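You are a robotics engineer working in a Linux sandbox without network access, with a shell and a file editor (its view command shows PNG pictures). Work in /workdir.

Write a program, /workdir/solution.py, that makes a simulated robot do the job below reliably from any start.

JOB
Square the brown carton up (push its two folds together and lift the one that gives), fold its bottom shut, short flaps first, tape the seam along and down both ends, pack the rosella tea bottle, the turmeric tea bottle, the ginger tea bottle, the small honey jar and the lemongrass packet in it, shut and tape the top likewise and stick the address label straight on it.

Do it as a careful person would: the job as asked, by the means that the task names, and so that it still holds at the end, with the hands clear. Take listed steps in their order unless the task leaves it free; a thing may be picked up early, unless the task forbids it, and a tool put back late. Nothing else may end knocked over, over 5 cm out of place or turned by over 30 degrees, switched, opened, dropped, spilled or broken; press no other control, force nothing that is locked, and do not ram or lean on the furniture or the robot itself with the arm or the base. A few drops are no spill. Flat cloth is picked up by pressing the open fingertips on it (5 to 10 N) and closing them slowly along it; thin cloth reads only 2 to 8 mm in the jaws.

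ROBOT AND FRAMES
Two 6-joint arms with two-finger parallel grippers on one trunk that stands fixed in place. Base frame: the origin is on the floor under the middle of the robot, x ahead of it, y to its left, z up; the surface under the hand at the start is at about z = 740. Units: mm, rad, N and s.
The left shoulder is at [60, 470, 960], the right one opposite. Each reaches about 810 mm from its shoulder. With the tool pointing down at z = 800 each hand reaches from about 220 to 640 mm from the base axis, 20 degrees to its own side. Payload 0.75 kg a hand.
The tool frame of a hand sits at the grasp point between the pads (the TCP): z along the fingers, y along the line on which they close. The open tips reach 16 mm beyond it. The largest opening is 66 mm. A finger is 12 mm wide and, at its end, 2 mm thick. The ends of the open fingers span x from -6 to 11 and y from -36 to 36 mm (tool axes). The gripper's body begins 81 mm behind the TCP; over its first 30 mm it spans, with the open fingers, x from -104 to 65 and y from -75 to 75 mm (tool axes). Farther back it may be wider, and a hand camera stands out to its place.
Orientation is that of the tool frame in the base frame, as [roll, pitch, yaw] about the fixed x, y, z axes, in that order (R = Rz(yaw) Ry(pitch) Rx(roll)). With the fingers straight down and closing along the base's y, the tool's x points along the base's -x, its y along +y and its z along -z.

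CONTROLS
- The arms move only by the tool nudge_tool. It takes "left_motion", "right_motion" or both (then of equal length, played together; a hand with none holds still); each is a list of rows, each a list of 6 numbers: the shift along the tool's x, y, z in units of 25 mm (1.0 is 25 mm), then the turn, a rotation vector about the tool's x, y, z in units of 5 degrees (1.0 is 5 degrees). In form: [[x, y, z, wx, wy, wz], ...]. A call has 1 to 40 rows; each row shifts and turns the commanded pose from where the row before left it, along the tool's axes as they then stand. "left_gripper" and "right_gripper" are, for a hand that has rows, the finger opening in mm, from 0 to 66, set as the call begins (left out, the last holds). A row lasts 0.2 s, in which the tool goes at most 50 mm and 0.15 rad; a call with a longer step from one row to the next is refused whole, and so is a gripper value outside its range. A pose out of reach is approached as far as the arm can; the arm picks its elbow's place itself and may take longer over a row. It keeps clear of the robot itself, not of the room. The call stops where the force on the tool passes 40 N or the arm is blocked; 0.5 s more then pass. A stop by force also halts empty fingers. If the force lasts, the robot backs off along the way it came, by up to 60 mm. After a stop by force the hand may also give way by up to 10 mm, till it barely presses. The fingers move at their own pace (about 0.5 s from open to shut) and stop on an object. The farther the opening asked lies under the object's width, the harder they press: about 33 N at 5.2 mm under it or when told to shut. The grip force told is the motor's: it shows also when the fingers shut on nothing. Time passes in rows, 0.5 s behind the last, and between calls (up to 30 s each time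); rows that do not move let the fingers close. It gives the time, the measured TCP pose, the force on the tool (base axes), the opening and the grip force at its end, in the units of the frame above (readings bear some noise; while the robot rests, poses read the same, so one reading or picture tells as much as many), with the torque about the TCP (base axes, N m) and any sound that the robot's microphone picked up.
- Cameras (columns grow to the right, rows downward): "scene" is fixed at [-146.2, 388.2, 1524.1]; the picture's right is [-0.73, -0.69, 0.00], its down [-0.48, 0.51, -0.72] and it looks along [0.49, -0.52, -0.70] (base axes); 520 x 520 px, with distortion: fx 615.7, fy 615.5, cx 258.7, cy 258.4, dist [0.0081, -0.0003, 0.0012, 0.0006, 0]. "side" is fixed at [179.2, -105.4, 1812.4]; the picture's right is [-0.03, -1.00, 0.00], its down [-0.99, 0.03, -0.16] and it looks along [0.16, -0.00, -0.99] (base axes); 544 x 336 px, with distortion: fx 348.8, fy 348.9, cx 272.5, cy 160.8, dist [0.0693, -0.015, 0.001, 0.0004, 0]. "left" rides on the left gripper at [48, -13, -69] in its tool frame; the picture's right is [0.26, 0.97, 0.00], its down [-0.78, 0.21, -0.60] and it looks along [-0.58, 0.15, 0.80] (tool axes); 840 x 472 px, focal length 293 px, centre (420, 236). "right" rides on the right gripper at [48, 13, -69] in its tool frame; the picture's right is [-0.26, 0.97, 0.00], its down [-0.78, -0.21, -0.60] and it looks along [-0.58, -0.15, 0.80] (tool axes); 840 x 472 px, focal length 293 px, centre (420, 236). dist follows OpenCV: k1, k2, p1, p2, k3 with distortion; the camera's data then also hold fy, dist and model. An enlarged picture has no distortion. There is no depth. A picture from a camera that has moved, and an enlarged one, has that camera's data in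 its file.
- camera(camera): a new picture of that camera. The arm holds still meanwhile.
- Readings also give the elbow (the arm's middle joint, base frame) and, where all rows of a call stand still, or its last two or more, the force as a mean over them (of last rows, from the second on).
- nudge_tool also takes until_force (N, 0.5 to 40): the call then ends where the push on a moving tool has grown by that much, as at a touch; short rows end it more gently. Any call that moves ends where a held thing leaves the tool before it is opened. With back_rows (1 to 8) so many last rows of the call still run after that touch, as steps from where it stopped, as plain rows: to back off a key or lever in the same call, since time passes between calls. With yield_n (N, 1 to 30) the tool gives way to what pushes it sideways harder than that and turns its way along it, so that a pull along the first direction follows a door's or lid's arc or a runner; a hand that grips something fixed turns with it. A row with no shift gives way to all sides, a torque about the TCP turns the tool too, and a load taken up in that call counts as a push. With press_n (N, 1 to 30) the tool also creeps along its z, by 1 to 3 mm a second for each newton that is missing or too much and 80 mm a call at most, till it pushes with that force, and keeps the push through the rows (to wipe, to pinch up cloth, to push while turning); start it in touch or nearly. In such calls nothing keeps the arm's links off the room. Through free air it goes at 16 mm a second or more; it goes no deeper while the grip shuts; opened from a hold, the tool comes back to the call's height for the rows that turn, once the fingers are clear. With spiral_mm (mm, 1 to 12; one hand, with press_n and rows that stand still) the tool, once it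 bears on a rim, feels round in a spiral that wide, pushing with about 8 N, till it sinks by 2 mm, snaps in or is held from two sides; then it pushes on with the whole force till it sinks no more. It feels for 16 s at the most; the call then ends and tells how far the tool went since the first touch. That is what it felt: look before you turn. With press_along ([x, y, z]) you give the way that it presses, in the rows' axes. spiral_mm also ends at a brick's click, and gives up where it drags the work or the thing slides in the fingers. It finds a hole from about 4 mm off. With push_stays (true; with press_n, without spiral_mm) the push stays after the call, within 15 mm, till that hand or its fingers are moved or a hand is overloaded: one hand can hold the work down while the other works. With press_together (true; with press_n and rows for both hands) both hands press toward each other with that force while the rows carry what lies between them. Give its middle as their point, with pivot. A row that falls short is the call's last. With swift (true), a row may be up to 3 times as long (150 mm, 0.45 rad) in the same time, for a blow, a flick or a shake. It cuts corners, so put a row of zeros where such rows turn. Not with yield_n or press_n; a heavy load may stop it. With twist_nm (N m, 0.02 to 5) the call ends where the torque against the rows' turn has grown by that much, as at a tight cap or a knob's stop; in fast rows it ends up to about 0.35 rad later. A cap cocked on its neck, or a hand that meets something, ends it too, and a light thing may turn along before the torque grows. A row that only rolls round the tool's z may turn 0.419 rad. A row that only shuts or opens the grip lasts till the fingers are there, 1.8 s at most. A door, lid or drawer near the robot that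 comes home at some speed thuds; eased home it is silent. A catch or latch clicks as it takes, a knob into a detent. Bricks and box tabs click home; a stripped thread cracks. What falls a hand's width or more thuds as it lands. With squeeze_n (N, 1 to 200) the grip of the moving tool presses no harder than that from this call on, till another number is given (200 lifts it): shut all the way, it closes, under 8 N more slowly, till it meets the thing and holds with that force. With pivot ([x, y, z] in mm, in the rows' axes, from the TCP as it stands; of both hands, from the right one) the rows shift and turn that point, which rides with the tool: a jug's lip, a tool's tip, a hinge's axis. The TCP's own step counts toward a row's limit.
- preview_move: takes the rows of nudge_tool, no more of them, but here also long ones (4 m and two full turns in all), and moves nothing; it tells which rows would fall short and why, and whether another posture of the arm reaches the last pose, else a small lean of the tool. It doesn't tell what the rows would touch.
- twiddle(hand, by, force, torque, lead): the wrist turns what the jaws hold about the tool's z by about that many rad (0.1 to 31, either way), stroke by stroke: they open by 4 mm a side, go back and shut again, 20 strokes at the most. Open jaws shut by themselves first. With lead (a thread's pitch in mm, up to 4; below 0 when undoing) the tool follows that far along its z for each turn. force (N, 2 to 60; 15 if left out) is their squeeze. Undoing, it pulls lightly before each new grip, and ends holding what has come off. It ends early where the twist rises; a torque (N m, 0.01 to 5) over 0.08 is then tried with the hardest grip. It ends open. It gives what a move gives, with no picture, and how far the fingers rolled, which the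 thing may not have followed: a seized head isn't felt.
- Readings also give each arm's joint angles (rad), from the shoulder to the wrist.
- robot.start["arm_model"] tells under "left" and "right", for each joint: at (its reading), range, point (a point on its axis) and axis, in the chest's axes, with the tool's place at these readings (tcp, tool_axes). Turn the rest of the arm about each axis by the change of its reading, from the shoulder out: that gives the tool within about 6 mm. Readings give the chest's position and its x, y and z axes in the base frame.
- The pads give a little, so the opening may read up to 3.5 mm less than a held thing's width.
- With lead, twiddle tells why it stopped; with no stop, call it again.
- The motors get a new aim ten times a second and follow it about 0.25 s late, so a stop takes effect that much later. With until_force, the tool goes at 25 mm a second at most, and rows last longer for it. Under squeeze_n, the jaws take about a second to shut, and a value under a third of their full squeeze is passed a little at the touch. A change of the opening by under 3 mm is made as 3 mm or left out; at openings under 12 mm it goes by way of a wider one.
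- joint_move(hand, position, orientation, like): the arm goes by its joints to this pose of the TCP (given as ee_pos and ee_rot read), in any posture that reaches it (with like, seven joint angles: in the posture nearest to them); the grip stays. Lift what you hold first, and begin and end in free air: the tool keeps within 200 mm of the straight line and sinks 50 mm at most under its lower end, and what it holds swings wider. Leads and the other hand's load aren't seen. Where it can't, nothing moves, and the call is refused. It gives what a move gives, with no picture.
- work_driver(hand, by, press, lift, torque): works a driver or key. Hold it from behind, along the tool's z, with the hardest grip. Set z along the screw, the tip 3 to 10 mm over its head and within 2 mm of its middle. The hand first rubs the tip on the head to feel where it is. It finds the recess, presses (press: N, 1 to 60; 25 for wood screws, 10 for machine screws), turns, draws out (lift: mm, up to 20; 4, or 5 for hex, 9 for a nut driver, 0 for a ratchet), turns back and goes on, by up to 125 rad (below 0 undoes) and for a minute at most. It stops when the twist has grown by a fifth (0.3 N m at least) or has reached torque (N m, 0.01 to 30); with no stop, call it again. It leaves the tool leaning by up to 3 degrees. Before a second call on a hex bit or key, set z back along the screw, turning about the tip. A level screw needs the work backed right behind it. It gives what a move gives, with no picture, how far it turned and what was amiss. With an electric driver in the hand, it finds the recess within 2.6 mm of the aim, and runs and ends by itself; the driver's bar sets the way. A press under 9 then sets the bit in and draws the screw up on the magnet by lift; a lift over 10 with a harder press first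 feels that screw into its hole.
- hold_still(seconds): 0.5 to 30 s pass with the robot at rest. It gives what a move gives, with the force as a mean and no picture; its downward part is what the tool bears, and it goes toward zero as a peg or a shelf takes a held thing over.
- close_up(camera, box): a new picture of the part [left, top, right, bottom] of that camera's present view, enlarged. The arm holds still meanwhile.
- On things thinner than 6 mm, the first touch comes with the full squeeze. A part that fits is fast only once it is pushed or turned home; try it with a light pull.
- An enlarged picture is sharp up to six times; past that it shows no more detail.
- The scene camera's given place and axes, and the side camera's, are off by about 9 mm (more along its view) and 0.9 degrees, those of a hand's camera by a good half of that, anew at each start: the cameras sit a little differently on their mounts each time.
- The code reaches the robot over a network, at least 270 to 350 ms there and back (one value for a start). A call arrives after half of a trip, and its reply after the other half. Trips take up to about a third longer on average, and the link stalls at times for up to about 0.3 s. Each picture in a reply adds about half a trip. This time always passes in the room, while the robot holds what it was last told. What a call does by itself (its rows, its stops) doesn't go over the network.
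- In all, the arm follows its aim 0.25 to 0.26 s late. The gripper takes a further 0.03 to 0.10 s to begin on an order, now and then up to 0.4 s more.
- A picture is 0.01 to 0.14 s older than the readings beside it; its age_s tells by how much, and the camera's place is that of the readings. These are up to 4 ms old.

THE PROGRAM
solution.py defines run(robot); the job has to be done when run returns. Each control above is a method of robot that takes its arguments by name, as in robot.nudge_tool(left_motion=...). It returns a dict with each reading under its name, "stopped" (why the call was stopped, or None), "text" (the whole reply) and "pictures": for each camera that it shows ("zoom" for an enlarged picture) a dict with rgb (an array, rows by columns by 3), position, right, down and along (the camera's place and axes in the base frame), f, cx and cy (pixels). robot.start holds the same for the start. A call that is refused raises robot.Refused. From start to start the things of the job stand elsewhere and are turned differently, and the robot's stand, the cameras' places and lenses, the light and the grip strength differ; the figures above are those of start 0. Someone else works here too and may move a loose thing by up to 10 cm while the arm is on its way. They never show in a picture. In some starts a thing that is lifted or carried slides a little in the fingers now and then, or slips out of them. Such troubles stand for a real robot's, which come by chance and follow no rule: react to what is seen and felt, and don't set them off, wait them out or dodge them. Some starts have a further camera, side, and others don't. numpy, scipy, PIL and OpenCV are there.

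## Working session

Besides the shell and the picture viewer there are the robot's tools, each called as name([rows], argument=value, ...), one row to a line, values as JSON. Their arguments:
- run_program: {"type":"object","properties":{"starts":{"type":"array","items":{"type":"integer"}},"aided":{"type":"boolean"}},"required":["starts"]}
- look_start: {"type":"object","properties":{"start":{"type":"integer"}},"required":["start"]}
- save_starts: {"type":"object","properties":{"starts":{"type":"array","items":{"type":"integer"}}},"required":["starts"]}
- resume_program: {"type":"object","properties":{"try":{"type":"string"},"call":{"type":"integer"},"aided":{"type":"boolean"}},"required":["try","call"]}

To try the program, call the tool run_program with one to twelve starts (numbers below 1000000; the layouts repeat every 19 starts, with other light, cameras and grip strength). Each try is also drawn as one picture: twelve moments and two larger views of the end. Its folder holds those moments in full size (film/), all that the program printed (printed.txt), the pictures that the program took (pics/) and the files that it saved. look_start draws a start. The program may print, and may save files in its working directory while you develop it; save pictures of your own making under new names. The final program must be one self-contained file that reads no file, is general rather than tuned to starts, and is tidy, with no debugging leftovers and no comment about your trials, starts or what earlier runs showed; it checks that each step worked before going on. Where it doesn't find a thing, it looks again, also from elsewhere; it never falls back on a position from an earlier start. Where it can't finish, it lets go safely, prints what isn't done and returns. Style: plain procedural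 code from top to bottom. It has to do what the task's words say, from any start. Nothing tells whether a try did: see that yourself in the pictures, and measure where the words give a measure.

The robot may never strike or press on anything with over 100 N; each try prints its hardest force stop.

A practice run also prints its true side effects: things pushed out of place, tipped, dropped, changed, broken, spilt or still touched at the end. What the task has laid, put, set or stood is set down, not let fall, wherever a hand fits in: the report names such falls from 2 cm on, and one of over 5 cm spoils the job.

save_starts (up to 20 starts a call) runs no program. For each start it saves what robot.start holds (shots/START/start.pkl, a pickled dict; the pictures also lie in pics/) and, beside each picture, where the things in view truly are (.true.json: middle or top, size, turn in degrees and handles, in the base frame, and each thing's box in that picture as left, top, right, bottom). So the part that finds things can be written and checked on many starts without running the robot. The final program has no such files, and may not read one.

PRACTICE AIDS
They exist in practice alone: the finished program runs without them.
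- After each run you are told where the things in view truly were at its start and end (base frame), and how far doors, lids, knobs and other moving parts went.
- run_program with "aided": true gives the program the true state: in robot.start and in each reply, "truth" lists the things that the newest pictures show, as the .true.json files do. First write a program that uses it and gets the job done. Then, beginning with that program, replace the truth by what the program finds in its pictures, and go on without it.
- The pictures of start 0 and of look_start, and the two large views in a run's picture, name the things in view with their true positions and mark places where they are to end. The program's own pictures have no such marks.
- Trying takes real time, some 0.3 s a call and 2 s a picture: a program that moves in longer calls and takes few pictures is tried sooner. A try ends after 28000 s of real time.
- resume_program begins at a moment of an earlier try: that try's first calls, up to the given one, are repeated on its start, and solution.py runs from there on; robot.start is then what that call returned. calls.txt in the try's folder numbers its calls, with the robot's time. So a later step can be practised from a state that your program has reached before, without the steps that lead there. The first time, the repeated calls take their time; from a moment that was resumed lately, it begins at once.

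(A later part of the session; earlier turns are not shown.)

```bash
cd /workdir/dev; ls; cat s2.py | head -220
```

```text
bak80
bak81
bak82
bak83
bak86
build.sh
cal.py
cal0.py
cal10.pkl
cal14.pkl
cal19.pkl
cal5.pkl
cals.py
cam.py
chk.py
common.py
dbg.py
drift.py
dry.py
dry2.py
dryx.py
e0.py
e1.py
e10.py
e11.py
e12.py
e13.py
e14.py
e15.py
e16.py
e17.py
e18.py
e19.py
e2.py
e20.py
e21.py
e22.py
e23.py
e24.py
e25.py
e26.py
e27.py
e28.py
e29.py
e3.py
e30.py
e31.py
e32.py
e33.py
e34.py
e35.py
e36.py
e37.py
e38.py
e39.py
e4.py
e40.py
e41.py
e42.py
e43.py
e44.py
e46.py
e5.py
e6.py
e7.py
e8.py
e9.py
ed.py
final.py
find.py
fit.py
fit2.py
fit3.py
fit4.py
fit5.py
fit6.py
fl.py
gun.py
ids.py
kp.py
lay.py
lb.py
lf.py
lg
lib.py
lib_old.py
lj
log
mkcal.py
mkid.py
mkres.py
mont.py
off.py
ov.py
pk.py
plat.py
rc.py
rec.py
res.py
room.py
rv.py
s1.py
s2.py
s3.py
s4.py
s5.py
s6.py
see.py
slides.py
smoke.py
sq.py
st.py
t1.py
t10.py
t11.py
t12.py
t13.py
t14.py
t15.py
t16.py
t17.py
t18.py
t19.py
t2.py
t20.py
t3.py
t4.py
t5.py
t6.py
t7.py
t8.py
t9.py
tail.py
tf.py
tg.py
tl.py
tn.py
tour.pkl
tour.py
up.py
vis0.py


CORNER = (-6, 0, 16)
# Opening of the tube and tilt of its lowest wall, lean of the left and the right hand (degrees), squeeze (N), share of the way made.
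SQUEEZE = ((30, 4, 18, 22, 14, 0.13), (45, 6, 28, 20, 11, 0.33), (60, 6, 40, 20, 8, 0.57), (75, 6, 46, 20, 6, 0.8), (84, 4, 50, 20, 5, 1))
OVERBEND = 136
# As the tube is bent past square and eased back: its opening, and the right fingertip's lead (mm) and push (N), leftward and upward.
BEND_OVER = ((88, (0, 0), (4, -12)), (100, (0, 0), (3, -12)), (115, (8, 5), (2, -7)), (128, (12, 3), (1, -6)), (OVERBEND, (5, 0), (0, -9)),
             (116, (6, 0), (0, -3)), (102, (4, 0), (0, -1)), (92, (2, 0), (0, 0)))
WALLS, STILTS, UPRIGHT = 131, 207, 138


def folds(opening, tilt):
    """The left and the right fold in the flat carton's frame."""
    a, c = rad(tilt), rad(opening - tilt)
    return np.array([0, 220 * math.cos(a) - 110, 220 * math.sin(a)]), np.array([0, -150 * math.cos(c) - 110, 150 * math.sin(c)])


def fold_hands(F, points, leans, turn):
    """Both hands, fingers shut, with their leading corners at two points of the carton's frame."""
    return [F @ tip_at(p, down(heading, rad(lean)), CORNER) for p, lean, heading in zip(points, leans, (rad(turn - 90), rad(90)))]


def lying_frame(F, shear):
    """The rim's frame of the opened tube that lies in the flat carton's frame F."""
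    return F @ pose([-WALLS / 2, 78.5 * math.sin(rad(shear)), 78.5 * math.cos(rad(shear))], Ry(-math.pi / 2))


def tube_balls(B, shear):
    panels = panels_of(B, shear, (0, 0, 0, 0), STILTS)
    return np.array([[*(a + (b - a) * u + (c - a) * v), 3] for a, b, c, _ in panels for u in np.linspace(0, 1, 9) for v in np.linspace(0, 1, 5)])


def flat_balls(F):
    points = grid((-140, 141), (-260, 111), 8, 20).reshape(-1, 3) + [0, 5, 0]
    return np.c_[at(F, points), np.full(len(points), 6)]


def fixtures():
    return obstacles("table", "flat", "carton", "inside", *GOODS)


def overbent_balls(F):
    return tube_balls(lying_frame(F, OVERBEND - 88), OVERBEND - 88)


def opened_poses(F0, F1, turn):
    """Both hands' poses from the flat carton in F0 to the opened tube in F1."""
    first = fold_hands(F0, ([0, 115, 2], [0, -270, 2]), (12, 22), turn)
    later = [fold_hands(blend(F0, F1, share), folds(opening, tilt), leans, turn) for opening, tilt, *leans, _, share in SQUEEZE]
    return list(zip([raised(T, 60) for T in first], first, *later))


def pinch_pose(B, tilt=0, back=0):
    """The left hand on the free edge of the upper long flap."""
    R = Ry(rad(tilt)) @ axes([0, -math.sin(rad(40)), -math.cos(rad(40))], Y)
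    return B @ pose([76.8, 45, 65], R) @ pose([0, 0, -back])


def tipped(B, degrees):
    """The lying tube's frame when it is tipped over its far lower edge."""
    edge = B @ pose([-78.5, 0, -STILTS])
    return edge @ pose([0, 0, 0], Ry(rad(degrees))) @ inv(edge) @ B


def standing_path(B):
    """The tube's frames from tipped up to standing at the work place, with the most room that the left arm's reach allows."""
    middle, best = pose([0, 0, -WALLS / 2]), (-1000, None)
    first, last, yaw = tipped(B, 25) @ middle, raised(G["work"], STILTS) @ middle, math.atan2(-B[0, 1], B[1, 1])
    for lift, late in itertools.product((0, 75), (1, 2, 4, 0.5)):
        path = []
        for s in np.linspace(0, 1, 13)[1:]:
            tip = rad(25 + 65 * min(1, s * 1.2))
            C = pose(blend(first, last, s)[:3, 3], Rz(yaw + (heading_of(G["work"]) - yaw) * s ** late) @ Ry(tip - math.pi / 2))
            C[2, 3] = TABLE + 141.5 * math.sin(tip) + 78.5 * math.cos(tip) + 18 + lift * min(1, 4 * s, 4 - 4 * s)
            wrist = at(pinch_pose(C @ inv(middle)), [0, 0, -HAND]) - SHOULDER["left"]
            C[:2, 3] -= unit(wrist[:2]) * max(0, np.linalg.norm(wrist[:2]) - math.sqrt(594 ** 2 - wrist[2] ** 2))
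            path.append(C @ inv(middle))
        room = min(distance(np.vstack([tube_balls(C, 0) for C in path]), fixtures()), room_for("left", [pinch_pose(C) for C in path], 4, fixtures()))
        best = max(best, (min(room, 25) - lift / 15, path), key=lambda b: b[0])
    note("standing room", round(best[0], 1))  #D
    return best[1]


def squaring_plan():
    """Where the flat carton is best opened, where the tube is to end, and how the left hand is turned for it."""
    solids, nearest, ends, starts = fixtures(), max(322, G["table"]["near"] + 95), [], []
    for x in nearest + np.array([0, 15, 30]):
        for y in range(-290, -209, 10):
            for turn in (0, 15, 30):
                F = pose([x, y, TABLE])
                left, right = opened_poses(F, F, turn)
                room = min(room_for("left", left[-1:], 0, solids), room_for("right", right[-1:], 0, solids),
                           distance(overbent_balls(F), solids),
                           room_for("left", [pinch_pose(lying_frame(shifted(F, [0, -10, 0]), -4), 25, back) for back in (0, 50)], 36, solids) + 10)
                ends.append((min(room, 20) - turn / 15 - abs(y + 240) / 20 - (x - nearest) / 30, F, turn))
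    _, F1, turn = max(ends, key=lambda e: e[0])
    for x in nearest + np.arange(-5, 80, 10):
        for y in range(-250, -69, 10):
            F = pose([x, y, TABLE])
            room = min(flat_room(F, F1, turn), 2 + min(flat_room(shifted(F, d), F1, turn) for d in ([8, -8, 0], [0, 10, 0])))
            starts.append((min(room, 20) - abs(x - F1[0, 3]) / 20 - np.linalg.norm(F[:3, 3] - G["flat"][:3, 3]) / 40, F))
    note("plan", round(max(e[0] for e in ends), 1), round(max(s[0] for s in starts), 1), show_frame(max(starts, key=lambda s: s[0])[1]), show_frame(F1), turn)  #D
    return max(starts, key=lambda s: s[0])[1], F1, turn


def flat_room(F0, F1, turn):
    solids, (left, right) = fixtures(), opened_poses(F0, F1, turn)
    return min(distance(flat_balls(F0), solids) + 4, room_for("left", left[:4], 0, solids), room_for("right", right[:4], 0, solids))


def drag_path(F, goal):
    """Frames through which the flat carton slides to the goal in two legs; it only turns while it slides crosswise."""
    solids, best = fixtures(), (-1000, None)
    need = 450 * abs(wrapped(heading_of(goal) - heading_of(F)))
    for shift in grid((-90, 91), (-90, 91), 0, 22.5).reshape(-1, 3):
        via = shifted(blend(F, goal, 0.5), shift)
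        across = np.abs([(via - F)[:3, 3] @ F[:3, 0], (goal - via)[:3, 3] @ goal[:3, 0]]) + 1
        via[:3, :3] = blend(F, goal, across[0] / across.sum())[:3, :3]
        path = [blend(a, b, t) for a, b in ((F, via), (via, goal)) for t in (0.25, 0.5, 0.75, 1)]
        room = min(distance(np.vstack([flat_balls(C) for C in path[1:]]), solids), at(via, [0, -75, 0])[0] - G["table"]["near"] - 70)
        best = max(best, (min(room, 15) - max(0, need - across.sum()) / 15 - np.linalg.norm(shift) / 50, path), key=lambda b: b[0])
    return best[1]


def busy_balls(plan):
    """Balls that cover the room which opening the carton, standing it up and working on it take."""
    F0, F1, turn = plan
    F, B = G["flat"], raised(G["work"], UPRIGHT)
    path = [] if fit_to_open(F, plan) else drag_path(F, F0)
    left = list(opened_poses(F0 if path else F, F1, turn)[0]) + [pivot_pose(raised(G["work"], 92), back) for back in (0, 35)]
    balls = [flat_balls(C) for C in path] + [arm_balls("left", ik("left", T), 0) for T in left]
    balls += [tube_balls(C, 0) for C in standing_path(lying_frame(shifted(F1, [0, 15, 0]), 0))] + [overbent_balls(shifted(F1, [0, 15, 0]))]
    return np.vstack(balls + [[(*at(B, [120, y, -70]), 45) for y in range(-100, 101, 40)]])


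def fit_to_open(F, plan):
    _, F1, turn = plan
    return abs(heading_of(F)) < rad(8) and -32 < F[0, 3] - F1[0, 3] < 80 and flat_room(F, F1, turn) > min(8, flat_room(*plan) - 5)


def look_for_flat():
    rest()
    sought(find_flat, "flat carton", views_of(at(G["flat"], [0, -75, 0]), 300))
    audit_carton("flat")  #D


def drag(leg):
    """Slide the flat carton through these frames under the right hand's open fingertips, set where it trails round as it should."""
    F = G["flat"]
    across, turn = (leg[-1] - F)[:3, 3] @ leg[1][:3, 0], wrapped(heading_of(leg[-1]) - heading_of(F))
    offs = sorted((-140, -100, -55, 0, 50, 95, 145), key=lambda off: abs(turn + across * off / (off ** 2 + 60000)) + abs(off) / 5000)
    points = [[0, off - 75, min(9, 11 + off / 21)] for off in offs]
    holds_ = [tip_at(p, F[:3, :3].T @ down(bearing("right", at(leg[1], p)))) for p in points]
    D = max(holds_, key=lambda D: min(8, room_for("right", [C @ D for C in [F] + leg], 66, obstacles("table", "flat"))))
    note("drag", show_frame(F), show_frame(leg[-1]), round(across), D[1, 3].round())  #D
    go("right", raised(F @ D, 50), 66)
    mv("right", raised(F @ D, 13), step=12)
    mv("right", F @ D, step=3)
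    D = raised(D, (tool("right") - F @ D)[2, 3])
    mv("right", F @ D, push=-10 * Z, rest=3)
    way = ((leg[-1] - F) @ D)[:3, 3]
    mv("right", [C @ D for C in leg], push=4.5 * way / max(10, np.linalg.norm(way)) - 10 * Z, step=6, turn=0.03)
    st("dragged", ["right"])  #D
    rel("right", [0, 0, 0], rest=2)
    rel("right", [0, 0, 60], step=10)
    lay_flat(leg[-1])


def touch(hand, T):
    """Lower bit by bit onto the table, which is expected near pose T; returns the pose in which the hand lies on it."""
    mv(hand, raised(T, 20), step=15)
    mv(hand, raised(T, 11), step=3)
    free = (tool(hand) - G["aim"][hand])[2, 3]
    for height in range(9, -6, -2):
        mv(hand, raised(T, height))
        if (tool(hand) - G["aim"][hand])[2, 3] > free + 2.4:
            break
    st(f"touch {height} {tool(hand)[2, 3] - T[2, 3]:.1f}", [hand])  #D
    return raised(T, tool(hand)[2, 3] - T[2, 3])


def open_tube(F1, turn):
    """Push the two folds together, lift the right one, and bend the tube past square so that it stays so."""
    F, R = G["flat"], G["flat"][:3, :3]
    left, right = fold_hands(F, ([0, 115, 0], [0, -270, 0]), (12, 22), turn)
    go("left", raised(left, 60), 0)
    go("right", raised(right, 60), 0)
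    left, right = raised(touch("left", left), -2), raised(touch("right", right), 3)
    right = shifted(right, settle("right", shifted(right, R @ [0, 5, 0]), tolerance=0.6) + R @ [0, 22, 0])
    mv("right", right, step=3)
    for push in (9, 18):
        move(left, right, push={"left": R @ [0, -0.85 * push, -7], "right": R @ [0, push, 0]}, rest=2)
    mv("right", shifted(right, R @ [0, 3, 35]), push=R @ [0, 18, 0], step=3)
    st("lifted"); cs()  #D
    offsets = np.array([at(inv(F) @ tool(hand), CORNER) for hand in SHOULDER]) - folds(16.4, 0)
    if abs(offsets[0, 1] - offsets[1, 1] - 4) > 14:
        raise Trouble("the fingertips did not catch the carton's folds")
    for opening, tilt, *leans, push, share in SQUEEZE:
        left, right = fold_hands(blend(F, F1, share), offsets + folds(opening, tilt), leans, turn)
        squeeze = unit(at(left, CORNER) - at(right, CORNER)) * push
        move(left, right, push={"left": -squeeze, "right": squeeze}, step=8, turn=0.04)
        st(opening); cs()  #D
    for opening, lead, push in BEND_OVER:
        if opening == 100:
            rel("left", [0, 30, 40], step=10)
            rel("left", [0, 75, 110], step=15)
        with contextlib.suppress(Trouble):
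            right = fold_hands(F1, offsets + folds(opening, 0) + [0, *lead], (50, 20), turn)[1]
            mv("right", right, push=[0, *push], step=8 - 4 * (opening == OVERBEND))
        st(opening, ["right"]); cs()  #D
    rel("right", [0, -25, 25], step=8)
    del G["room"]["flat"]
    place_carton(B=lying_frame(shifted(F1, offsets.mean(0) * [1, 1, 0] + 26 * Y), -4), shear=-4, flaps=(0, 0, 0, 0), depth=STILTS)


def views_from_above(ends, out):
    """Pictures of the carton that the right hand takes from over its ends, and those of the fixed cameras."""
    B, views = G["carton"]["B"], []
    top = max(np.vstack(panels_of(**G["carton"]))[:, 2].max() + 45, B[2, 3] + 110)
```

```bash
cd /workdir/dev; cat lib.py; cat e0.py; cat build.sh; ls e4*.py; cat e45.py
```

```text
import contextlib
import itertools
import math
import numpy as np
import cv2
from scipy.spatial.transform import Rotation as Rot

TABLE = 740.0
X, Y, Z = np.eye(3)
rad = math.radians
deg = math.degrees
G = {"cmd": {}, "aim": {}, "way": {}, "push": {}, "load": {"left": None, "right": None}, "now": None, "robot": None,
     "point": {"left": np.zeros(3), "right": np.zeros(3)},
     "wood": {}, "room": {}, "fixed": {}, "goods": {}, "packed": {},
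     "base": np.zeros(3), "zero": {"left": np.zeros(6), "right": np.zeros(6)},
     "mount": {camera: np.zeros(6) for camera in ("left", "right", "scene", "side")}}
SHOULDER = {"left": np.array([60.0, 470.0, 960.0]), "right": np.array([60.0, -470.0, 960.0])}


class Trouble(Exception):
    """Something did not go as it should."""


def report(why):
    print(f"Looking again, because {why}.")


def unit(v):
    v = np.asarray(v, float)
    return v / np.linalg.norm(v)


def rotv(axis, angle):
    return Rot.from_rotvec(unit(axis) * angle).as_matrix()


def pose(p, R=None):
    T = np.eye(4)
    T[:3, 3] = p
    if R is not None:
        T[:3, :3] = R
    return T


def at(T, p):
    return np.asarray(p, float) @ T[:3, :3].T + T[:3, 3]


def raised(T, height):
    return shifted(T, Z * height)


def inv(T):
    return pose(-T[:3, :3].T @ T[:3, 3], T[:3, :3].T)


def shifted(T, d):
    return pose(T[:3, 3] + np.asarray(d, float), T[:3, :3])


def axes(z, x):
    """Tool axes with the fingers along z and the camera's side toward x."""
    z = unit(z)
    x = unit(np.asarray(x, float) - np.dot(x, z) * z)
    return np.column_stack([x, np.cross(z, x), z])


def down(heading, lean=0.0):
    """Fingers down, the back of the hand toward heading, the tips leaning that way."""
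    h = np.array([math.cos(heading), math.sin(heading), 0.0])
    return axes(-Z * math.cos(lean) + h * math.sin(lean), -h * math.cos(lean) - Z * math.sin(lean))


def blend(A, B, t):
    w = Rot.from_matrix(A[:3, :3].T @ B[:3, :3]).as_rotvec()
    return pose(A[:3, 3] + t * (B[:3, 3] - A[:3, 3]), A[:3, :3] @ Rot.from_rotvec(w * t).as_matrix())


def turn_between(A, B):
    return Rot.from_matrix(A[:3, :3].T @ B[:3, :3]).magnitude()


def Rx(a):
    c, s = math.cos(a), math.sin(a)
    return np.array([[1, 0, 0], [0, c, -s], [0, s, c]])


def Ry(a):
    c, s = math.cos(a), math.sin(a)
    return np.array([[c, 0, s], [0, 1, 0], [-s, 0, c]])


def Rz(a):
    c, s = math.cos(a), math.sin(a)
    return np.array([[c, -s, 0], [s, c, 0], [0, 0, 1]])


UPPER, FORE, HAND, BEND = 305.9, 300.0, 199.7, 0.1974
LIMITS = np.array([[-3.054, 3.054], [-1.815, 1.221], [0.2, 3.106], [-3.054, 3.054], [-1.832, 2.199], [-3.054, 3.054]])
STIFFNESS = np.array([67.0, 200.0, 240.0, 80.0, 140.0, 10.0])
TOOL = np.array([[0, 0, 1], [0, 1, 0], [-1, 0, 0]], float)


def fk(hand, q):
    """Tool pose, elbow and wrist for the six joint angles."""
    s = -1 if hand == "left" else 1
    R = Rz(s * q[0])
    elbow = SHOULDER[hand] + G["base"] + R @ Ry(q[1] + BEND) @ Z * UPPER
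    R = R @ Ry(q[1] + q[2] - math.pi / 2)
    wrist = elbow + R @ X * FORE
    R = R @ Rx(s * q[3]) @ Ry(q[4]) @ Rx(s * q[5])
    return pose(wrist + R @ X * HAND, R @ TOOL), elbow, wrist


def ik(hand, T, flip=False):
    """Joint angles (elbow up) for a tool pose, or None where the wrist cannot get there."""
    s = -1 if hand == "left" else 1
    w = T[:3, 3] - T[:3, 2] * HAND - SHOULDER[hand] - G["base"]
    d = np.linalg.norm(w)
    if not 60 < d < UPPER + FORE:
        return None
    heading = math.atan2(w[1], w[0])
    up = math.atan2(math.hypot(w[0], w[1]), w[2]) - math.acos((UPPER ** 2 + d * d - FORE ** 2) / (2 * UPPER * d))
    q1 = up - BEND
    q2 = math.pi - math.acos((UPPER ** 2 + FORE ** 2 - d * d) / (2 * UPPER * FORE)) + BEND
    M = (Rz(heading) @ Ry(q1 + q2 - math.pi / 2)).T @ T[:3, :3] @ TOOL.T
    k = -1 if flip else 1
    q4 = k * math.acos(np.clip(M[0, 0], -1, 1))
    q3 = math.atan2(k * M[1, 0], -k * M[2, 0])
    q5 = math.atan2(k * M[0, 1], k * M[0, 2])
    return np.array([s * heading, q1, q2, s * q3, q4, s * q5])


def within(q, margin):
    return (q > LIMITS[:, 0] + margin).all() and (q < LIMITS[:, 1] - margin).all()


def follow(hand, poses, q, margin=0.02):
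    """The joints along a path from q on, or None if it leaves their range or makes the wrist jump."""
    out = []
    for T in poses:
        options = [a for a in (ik(hand, T), ik(hand, T, True)) if a is not None]
        if not options:
            return None
        new = min(options, key=lambda a: np.abs(a - q).sum())
        if np.abs(new - q).max() > 1.2 or not within(new - G["zero"][hand], margin):
            G["why"] = (len(out), q.round(2).tolist(), new.round(2).tolist())  #D
            return None
        q = new
        out.append(q)
    return np.array(out)


def read_joints(hand):
    return np.delete(np.array(G["now"][hand + "_joint angles"]), 2)


def read_tool(hand):
    now = G["now"]
    return pose(now[hand + "_ee_pos"] + G["base"], Rot.from_euler("xyz", now[hand + "_ee_rot"]).as_matrix())


def joints(hand):
    return read_joints(hand) + G["zero"][hand]


def tool(hand):
    """Where the tool truly is: its reading, corrected by the joints' zeros."""
    return fk(hand, joints(hand))[0] @ inv(fk(hand, read_joints(hand))[0]) @ read_tool(hand)


def gap(hand):
    return G["now"][hand + "_finger_gap"]


def call(name, **args):
    try:
        reply = getattr(G["robot"], name)(**args)
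    except G["robot"].Refused as why:
        raise Trouble(f"a call was refused ({why})")
    if "left_ee_pos" in reply:
        G["now"] = reply
    G["last"] = reply
    return reply


def jacobian(hand, q, point=(0, 0, 0)):
    """How a point that rides with the tool shifts (mm) and turns for each joint's turn."""
    T = fk(hand, q)[0]
    moved = [fk(hand, q + 1e-5 * e)[0] for e in np.eye(6)]
    return np.array([np.r_[at(M, point) - at(T, point), Rot.from_matrix(M[:3, :3] @ T[:3, :3].T).as_rotvec()] for M in moved]).T / 1e-5


def lag(hand, q, way):
    """How far the joints rest off their command, by sag and friction, after turning that way (-1 to 1)."""
    T, elbow, wrist = fk(hand, q)
    turn = q[0] * (-1 if hand == "left" else 1)
    e, w, t = ((p - SHOULDER[hand]) @ [math.cos(turn), math.sin(turn), 0] for p in (elbow, wrist, T[:3, 3]))
    upper, fore = (0.5 * e + w + 0.3 * t) / 1.8, (w + 0.4 * t) / 1.4 - e
    sag = np.array([0, 52e-6 * upper, 24e-6 * fore, 0, 0, 0])
    friction = np.array([0.0025, 38e-6 * abs(upper), 24e-6 * abs(fore), 0.002, 0.0035, 0.001])
    return sag - friction * way


def give(hand, q, push):
    """The joints' lead that makes the tool push with that force (N), its load's weight borne."""
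    torque = jacobian(hand, q, G["point"][hand])[:3].T @ push if np.any(push) else np.zeros(6)
    if G["load"][hand]:
        weight, point = G["load"][hand]
        torque += jacobian(hand, q, point)[2] * weight
    return torque / 1000 / STIFFNESS


def count(a, b, step, turn):
    return max(1, math.ceil(np.linalg.norm(b[:3, 3] - a[:3, 3]) / step), math.ceil(turn_between(a, b) / turn))


def rows(start, poses):
    out = []
    for T in poses:
        D = inv(start) @ T
        out.append([float(v) for v in np.r_[D[:3, 3] / 25, Rot.from_matrix(D[:3, :3]).as_rotvec() / rad(5)]])
        start = T
    return out


def per_hand(value, hand, default=None):
    return value.get(hand, default) if isinstance(value, dict) else default if value is None else value


def move(left=None, right=None, step=25.0, turn=0.11, grip=None, push=None, rest=0, **options):
    """Straight moves through the given poses; two hands' lists are played side by side.

    The commands lead the poses by the joints' sag and friction and by what the push at the end takes."""
    goals = {h: g if isinstance(g, list) else [g] for h, g in (("left", left), ("right", right)) if g is not None}
    poses = {h: [G["aim"][h]] for h in goals}
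    for i in range(max(len(g) for g in goals.values())):
        ends = {h: (poses[h][-1], g[min(i, len(g) - 1)]) for h, g in goals.items()}
        n = max(count(a, b, step, turn) for a, b in ends.values())
        for h, (a, b) in ends.items():
            poses[h] += [blend(a, b, (k + 1) / n) for k in range(n)]
    plan = {}
    for h in goals:
        qs = follow(h, poses[h] + [poses[h][-1]] * rest, joints(h))
        if qs is None:
            raise Trouble(f"the {h} hand cannot reach {np.round(poses[h][-1][:3, 3])}")
        way, before, after = G["way"][h], G["push"][h], np.array(per_hand(push, h, np.zeros(3)), float)
        plan[h] = []
        for k in range(1, len(qs)):
            way = np.clip(way + (qs[k] - qs[k - 1]) / 0.001, -1, 1)
            now = before + (after - before) * min(1, k / min(3, len(qs) - 1))
            q = qs[k] - lag(h, qs[k], way) + give(h, qs[k], now) - G["zero"][h]
            plan[h].append((fk(h, q)[0], fk(h, qs[k])[0], way, now))
    for k in reversed(range(len(plan[h]))):
        ends = {h: (plan[h][k - 1][0] if k else G["cmd"][h], plan[h][k][0]) for h in plan}
        if max(count(a, b, 48, 0.145) for a, b in ends.values()) > 1:
            for h, (a, b) in ends.items():
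                plan[h].insert(k, (blend(a, b, 0.5), *plan[h][k][1:]))
    for i in range(0, len(plan[h]), 40):
        args = dict(options)
        for h in plan:
            args[h + "_motion"] = rows(G["cmd"][h], [p[0] for p in plan[h][i:i + 40]])
            if per_hand(grip, h) is not None:
                args[h + "_gripper"] = float(per_hand(grip, h))
        reply = call("nudge_tool", **args)
        stopped = reply["stopped"] or next((k for k in reply if "out of reach" in k), None)
        if stopped:
            forget()
            raise Trouble(f"a move was stopped ({stopped})")
        for h in plan:
            G["cmd"][h], G["aim"][h], G["way"][h], G["push"][h] = plan[h][i:i + 40][-1]


def forget():
    """After a stop the commands are those under which the hands rest where they are."""
    for h in SHOULDER:
        q, still = joints(h), np.zeros(6)
        G["cmd"][h] = fk(h, q - lag(h, q, still) + give(h, q, np.zeros(3)) - G["zero"][h])[0]
        G["aim"][h], G["way"][h], G["push"][h] = tool(h), still, np.zeros(3)


def mv(hand, goal, **options):
    move(**{hand: goal}, **options)


def rel(hand, shift, **options):
    mv(hand, shifted(G["aim"][hand], shift), **options)


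def between(hand, A, B, n=10):
    """Poses from A to B with the joints turning evenly."""
    a, b = ik(hand, A), ik(hand, B)
    return [A, B] if a is None or b is None else [fk(hand, q)[0] for q in np.linspace(a, b, n + 1)]


def settle(hand, T, mask=(1, 1, 1), tolerance=1.0):
    """Go to a pose and correct the aim by the readings; returns the aim's offset."""
    offset = np.zeros(3)
    for _ in range(3):
        mv(hand, shifted(T, offset), step=6)
        miss = (T[:3, 3] - tool(hand)[:3, 3]) * mask
        if np.abs(miss).max() < tolerance:
            break
        offset += miss
    return offset


def swing(hand, goal):
    """Turn the joints to these angles; this also ties the arm's command to a known pose."""
    way = np.clip((goal - joints(hand)) / 0.005, -1, 1)
    q = goal - lag(hand, goal, way) + give(hand, goal, np.zeros(3)) - G["zero"][hand]
    T, C = fk(hand, goal)[0], fk(hand, q)[0]
    reply = call("joint_move", hand=hand, position=[float(v) for v in C[:3, 3] - G["base"]],
                 orientation=[float(v) for v in Rot.from_matrix(C[:3, :3]).as_euler("xyz")],
                 like=[float(v) for v in np.insert(q, 2, 0)])
    if reply["stopped"]:
        forget()
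        raise Trouble(f"a move was stopped ({reply['stopped']})")
    G["cmd"][hand], G["aim"][hand], G["way"][hand], G["push"][hand] = C, T, way, np.zeros(3)


def begin(robot):
    G["robot"] = robot
    G["now"] = G["last"] = robot.start
    if "left_ee_pos" not in robot.start:
        call("hold_still", seconds=0.5)
    forget()

#!/bin/sh
# usage: build.sh [res.py] exp.py  -> solution.py (dev build)
cd /workdir/dev; cat lib.py cam.py cal.py see.py room.py find.py s[0-9].py dbg.py "$@" tail.py > ../solution.py; python3 -m py_compile ../solution.py
e4.py
e40.py
e41.py
e42.py
e43.py
e44.py
e46.pycat: e45.py: No such file or directory
```

```bash
cd /workdir/dev; sed -n 220,330p s2.py; echo ------; cat e46.py; echo ------; cat tail.py; echo -----; cat e0.py | head; echo ----; grep -n "^def " dbg.py; sed -n '/^def st(/,/^def /p;/^def cs(/,/^def /p' dbg.py
```

```text
    top = max(np.vstack(panels_of(**G["carton"]))[:, 2].max() + 45, B[2, 3] + 110)
    for side in ends:
        heading = math.atan2(-side * B[1, 1], -side * B[0, 1])
        poses = [pose([*at(B, [0, (out - k * 4) * side, 0])[:2], top], down(heading, rad(6 - k * 2))) for k in range(12)]
        go("right", next((T for T in poses if room_for("right", [T], 66, G["room"]["board"]) > 20), poses[-1]), 66)
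        views.append(picture("right"))
    return views + views_of(at(B, [0, 0, -50]), 240, ())


def look_at_carton(span, flap_span=0, out=85):
    """Measure the opened carton anew, in ever wider searches if it is not where it should be; returns the views."""
    views, believed, best = views_from_above((1, -1), out), dict(G["carton"]), (0, None)
    keep("carton", views)  #D
    near = [(span, (0, 0, 0), 0), (45, (0, 0, 0), 0), (45, (0, 0, 0), -14), (60, (0, 0, 22), 0), (60, (0, 0, -22), 0), (100, (0, 0, 0), 0)]
    far = [(50, (x, y, turn), 0) for turn in (0, 25, -25, 50, -50, 75, -75) for x in (0, 70, -70) for y in (0, 70, -70)]
    for k, (search, shift, shear) in enumerate(near + far):
        if best[0] > (0.45 if k < len(near) else 0.36):
            break
        place_carton(**dict(believed, B=nudged(believed["B"], shift), shear=believed["shear"] + shear))
        score = fit_carton(views, search, flap_span)
        if score > best[0] + 0.01:
            best = score, dict(G["carton"])
            audit_carton(f"carton {score:.2f}")  #D
    place_carton(**best[1] if best[0] > 0.33 else believed)
    if best[0] <= 0.33:
        raise Trouble("the carton is not seen in the shape that it should have")
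    if k > len(near):
        fit_carton(views, 25, flap_span)
    return views


def square_up():
    plan = squaring_plan()
    for _ in range(10):
        make_room(busy_balls(plan))
        try:
            if not fit_to_open(G["flat"], plan):
                path = drag_path(G["flat"], plan[0])
                drag(path[:4])
                drag(path[4:])
                look_for_flat()
                continue
            open_tube(*plan[1:])
        except Trouble as why:
            report(why)
            withdraw(*SHOULDER)
            look_for_flat()
            continue
        rest("right", "left")
        look_at_carton(25)
        return
    raise Trouble("the carton does not open")


def lift_tube():
    """Pinch the upper bottom flap, turn the tube upright and set it on its top flaps at the work place."""
    B, goal = G["carton"]["B"], raised(G["work"], STILTS)
    path = standing_path(B)
    make_room(np.vstack([tube_balls(C, 0) for C in path]), 5)
    rest("right")
    go("left", pinch_pose(B, 25, 50), 36)
    mv("left", pinch_pose(B, 25), step=8)
    rel("left", [0, 0, 0], grip=0, rest=5, squeeze_n=12)
    st("pinch", ["left"]); cs()  #D
    mv("left", pinch_pose(tipped(B, 6), 19), step=3)
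    mv("left", [pinch_pose(tipped(B, a), 25 - a) for a in (10, 15, 20, 25)], step=8, grip=0, squeeze_n=200)
    st("tipped", ["left"]); spy()  #D
    if not 0.8 < gap("left") < 7:
        raise Trouble("the flap is not in the jaws")
    G["load"]["left"] = (1.1, [0, 0, 110])
    mv("left", [pinch_pose(C) for C in path], step=12, turn=0.07)
    st("carried", ["left"]); spy()  #D
    place_carton(B=goal, shear=G["carton"]["shear"] - 3)
    mv("left", pinch_pose(raised(goal, 10)), step=8)
    mv("left", pinch_pose(raised(goal, -1)), step=4)


def stand_up():
    for _ in range(4):
        try:
            lift_tube()
        except Trouble as why:
            report(why)
        G["load"]["left"] = None
        set_grip("left", 30, squeeze_n=200)
        mv("left", G["aim"]["left"] @ pose([0, 0, -55]), step=10)
        rest("left")
        look_at_carton(25, 15)
        if G["carton"]["B"][2, 2] > 0.9:
            return
    raise Trouble("the carton does not stand up")


def pivot_pose(C, back=0):
    """The left hand's shut fingertips on the axis about which the carton is turned over."""
    return C @ tip_at([78.5 + back, 0, 10], down(rad(205), rad(52)), (2, 0, 15))
------


def run(robot):
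    begin(robot)
    G["step"] = 7
    for slow, peak in ((1, 160), (3, 160), (0.5, 160), (1, 143), (0.25, 160)):
        G["slow"] = slow
        note("slow", slow)
        crease(-1, peak)
        look_at_carton(10, 60)
    G["slow"] = 1
    fold_flaps()
------


_run = run
def run(robot):
    for t in robot.start.get("truth", []): TRUTH[t["name"]] = dict(t, n=G["n"])
    try:
        _run(robot)
    except Exception:
        import traceback
        note("CRASH", [l.strip()[:150] for l in traceback.format_exc().splitlines() if not set(l) <= set(" ~^") and 'File' not in l][3:], G.get("why"))
    note("END", G["n"], round(G["now"]["time_s"]), "MB", resource.getrusage(0).ru_maxrss // 1024)
    if REC: REC[-1]["G"] = state()
    pickle.dump(REC, open("rec.pkl", "wb")); pickle.dump(KEPT, open("kept.pkl", "wb"))
-----

----
6:def note(*a):
9:def show_frame(T): return f"({T[0,3]:.0f},{T[1,3]:.0f},{deg(math.atan2(-T[0,1],T[1,1])):.0f})"
12:def state():
15:def call(name, **args):
23:def picture(camera, box=None):
25:def truth(name=None, age=0):
34:def keep(tag, views):
36:def st(tag="", hands=("left", "right")):
42:def cs(tag=""):
49:def _goods(age): return {n: t for n, t in truth(age=age).items() if n.endswith(("bottle", "jar", "packet"))}
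50:def fit_frame():
59:def audit_goods(recent=False):
67:def audit_carton(tag, age=6):
80:def true_gun(age):
85:def audit_gun(K):
88:def audit_roller(station, push, heard):
93:def spy():
96:def _near(kind, p, age=4):
99:def audit_held(name, T0, T):
102:def audit_packed(name, T):
105:def audit_label(L):
109:def report(why): note("TROUBLE", why)
110:def force(hand): return np.array(G["now"][hand + "_contact_force"])
def st(tag="", hands=("left", "right")):
    s = f"{tag} #{G['n']} t={G['now']['time_s']:.0f}"
    for h in hands:
        T = tool(h); s += f" |{h[0]} {T[:3,3].round().astype(int)} e={(T[:3,3]-G['aim'][h][:3,3]).round().astype(int)} F={force(h).round().astype(int)} g={gap(h):.1f}"
    if G["now"].get("heard"): s += f" <{G['now']['heard']}>"
    note(s)
def cs(tag=""):
def cs(tag=""):
    d = truth(); s = "   " + tag; c = d.get("brown carton")
    if c: s += f" C={np.array(c['centre']).astype(int)} {c['yaw']:g}/{c['tilt']}"
    for n, t in sorted(d.items()):
        if t.get("now") and abs(t["now"]) > 2 and "back wall" not in n and "carton" in n:
            w = n.split()[2:]; s += " " + w[0][0] + w[1][0] + f"={t['now']:.0f}"
    note(s)
def _goods(age): return {n: t for n, t in truth(age=age).items() if n.endswith(("bottle", "jar", "packet"))}
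```

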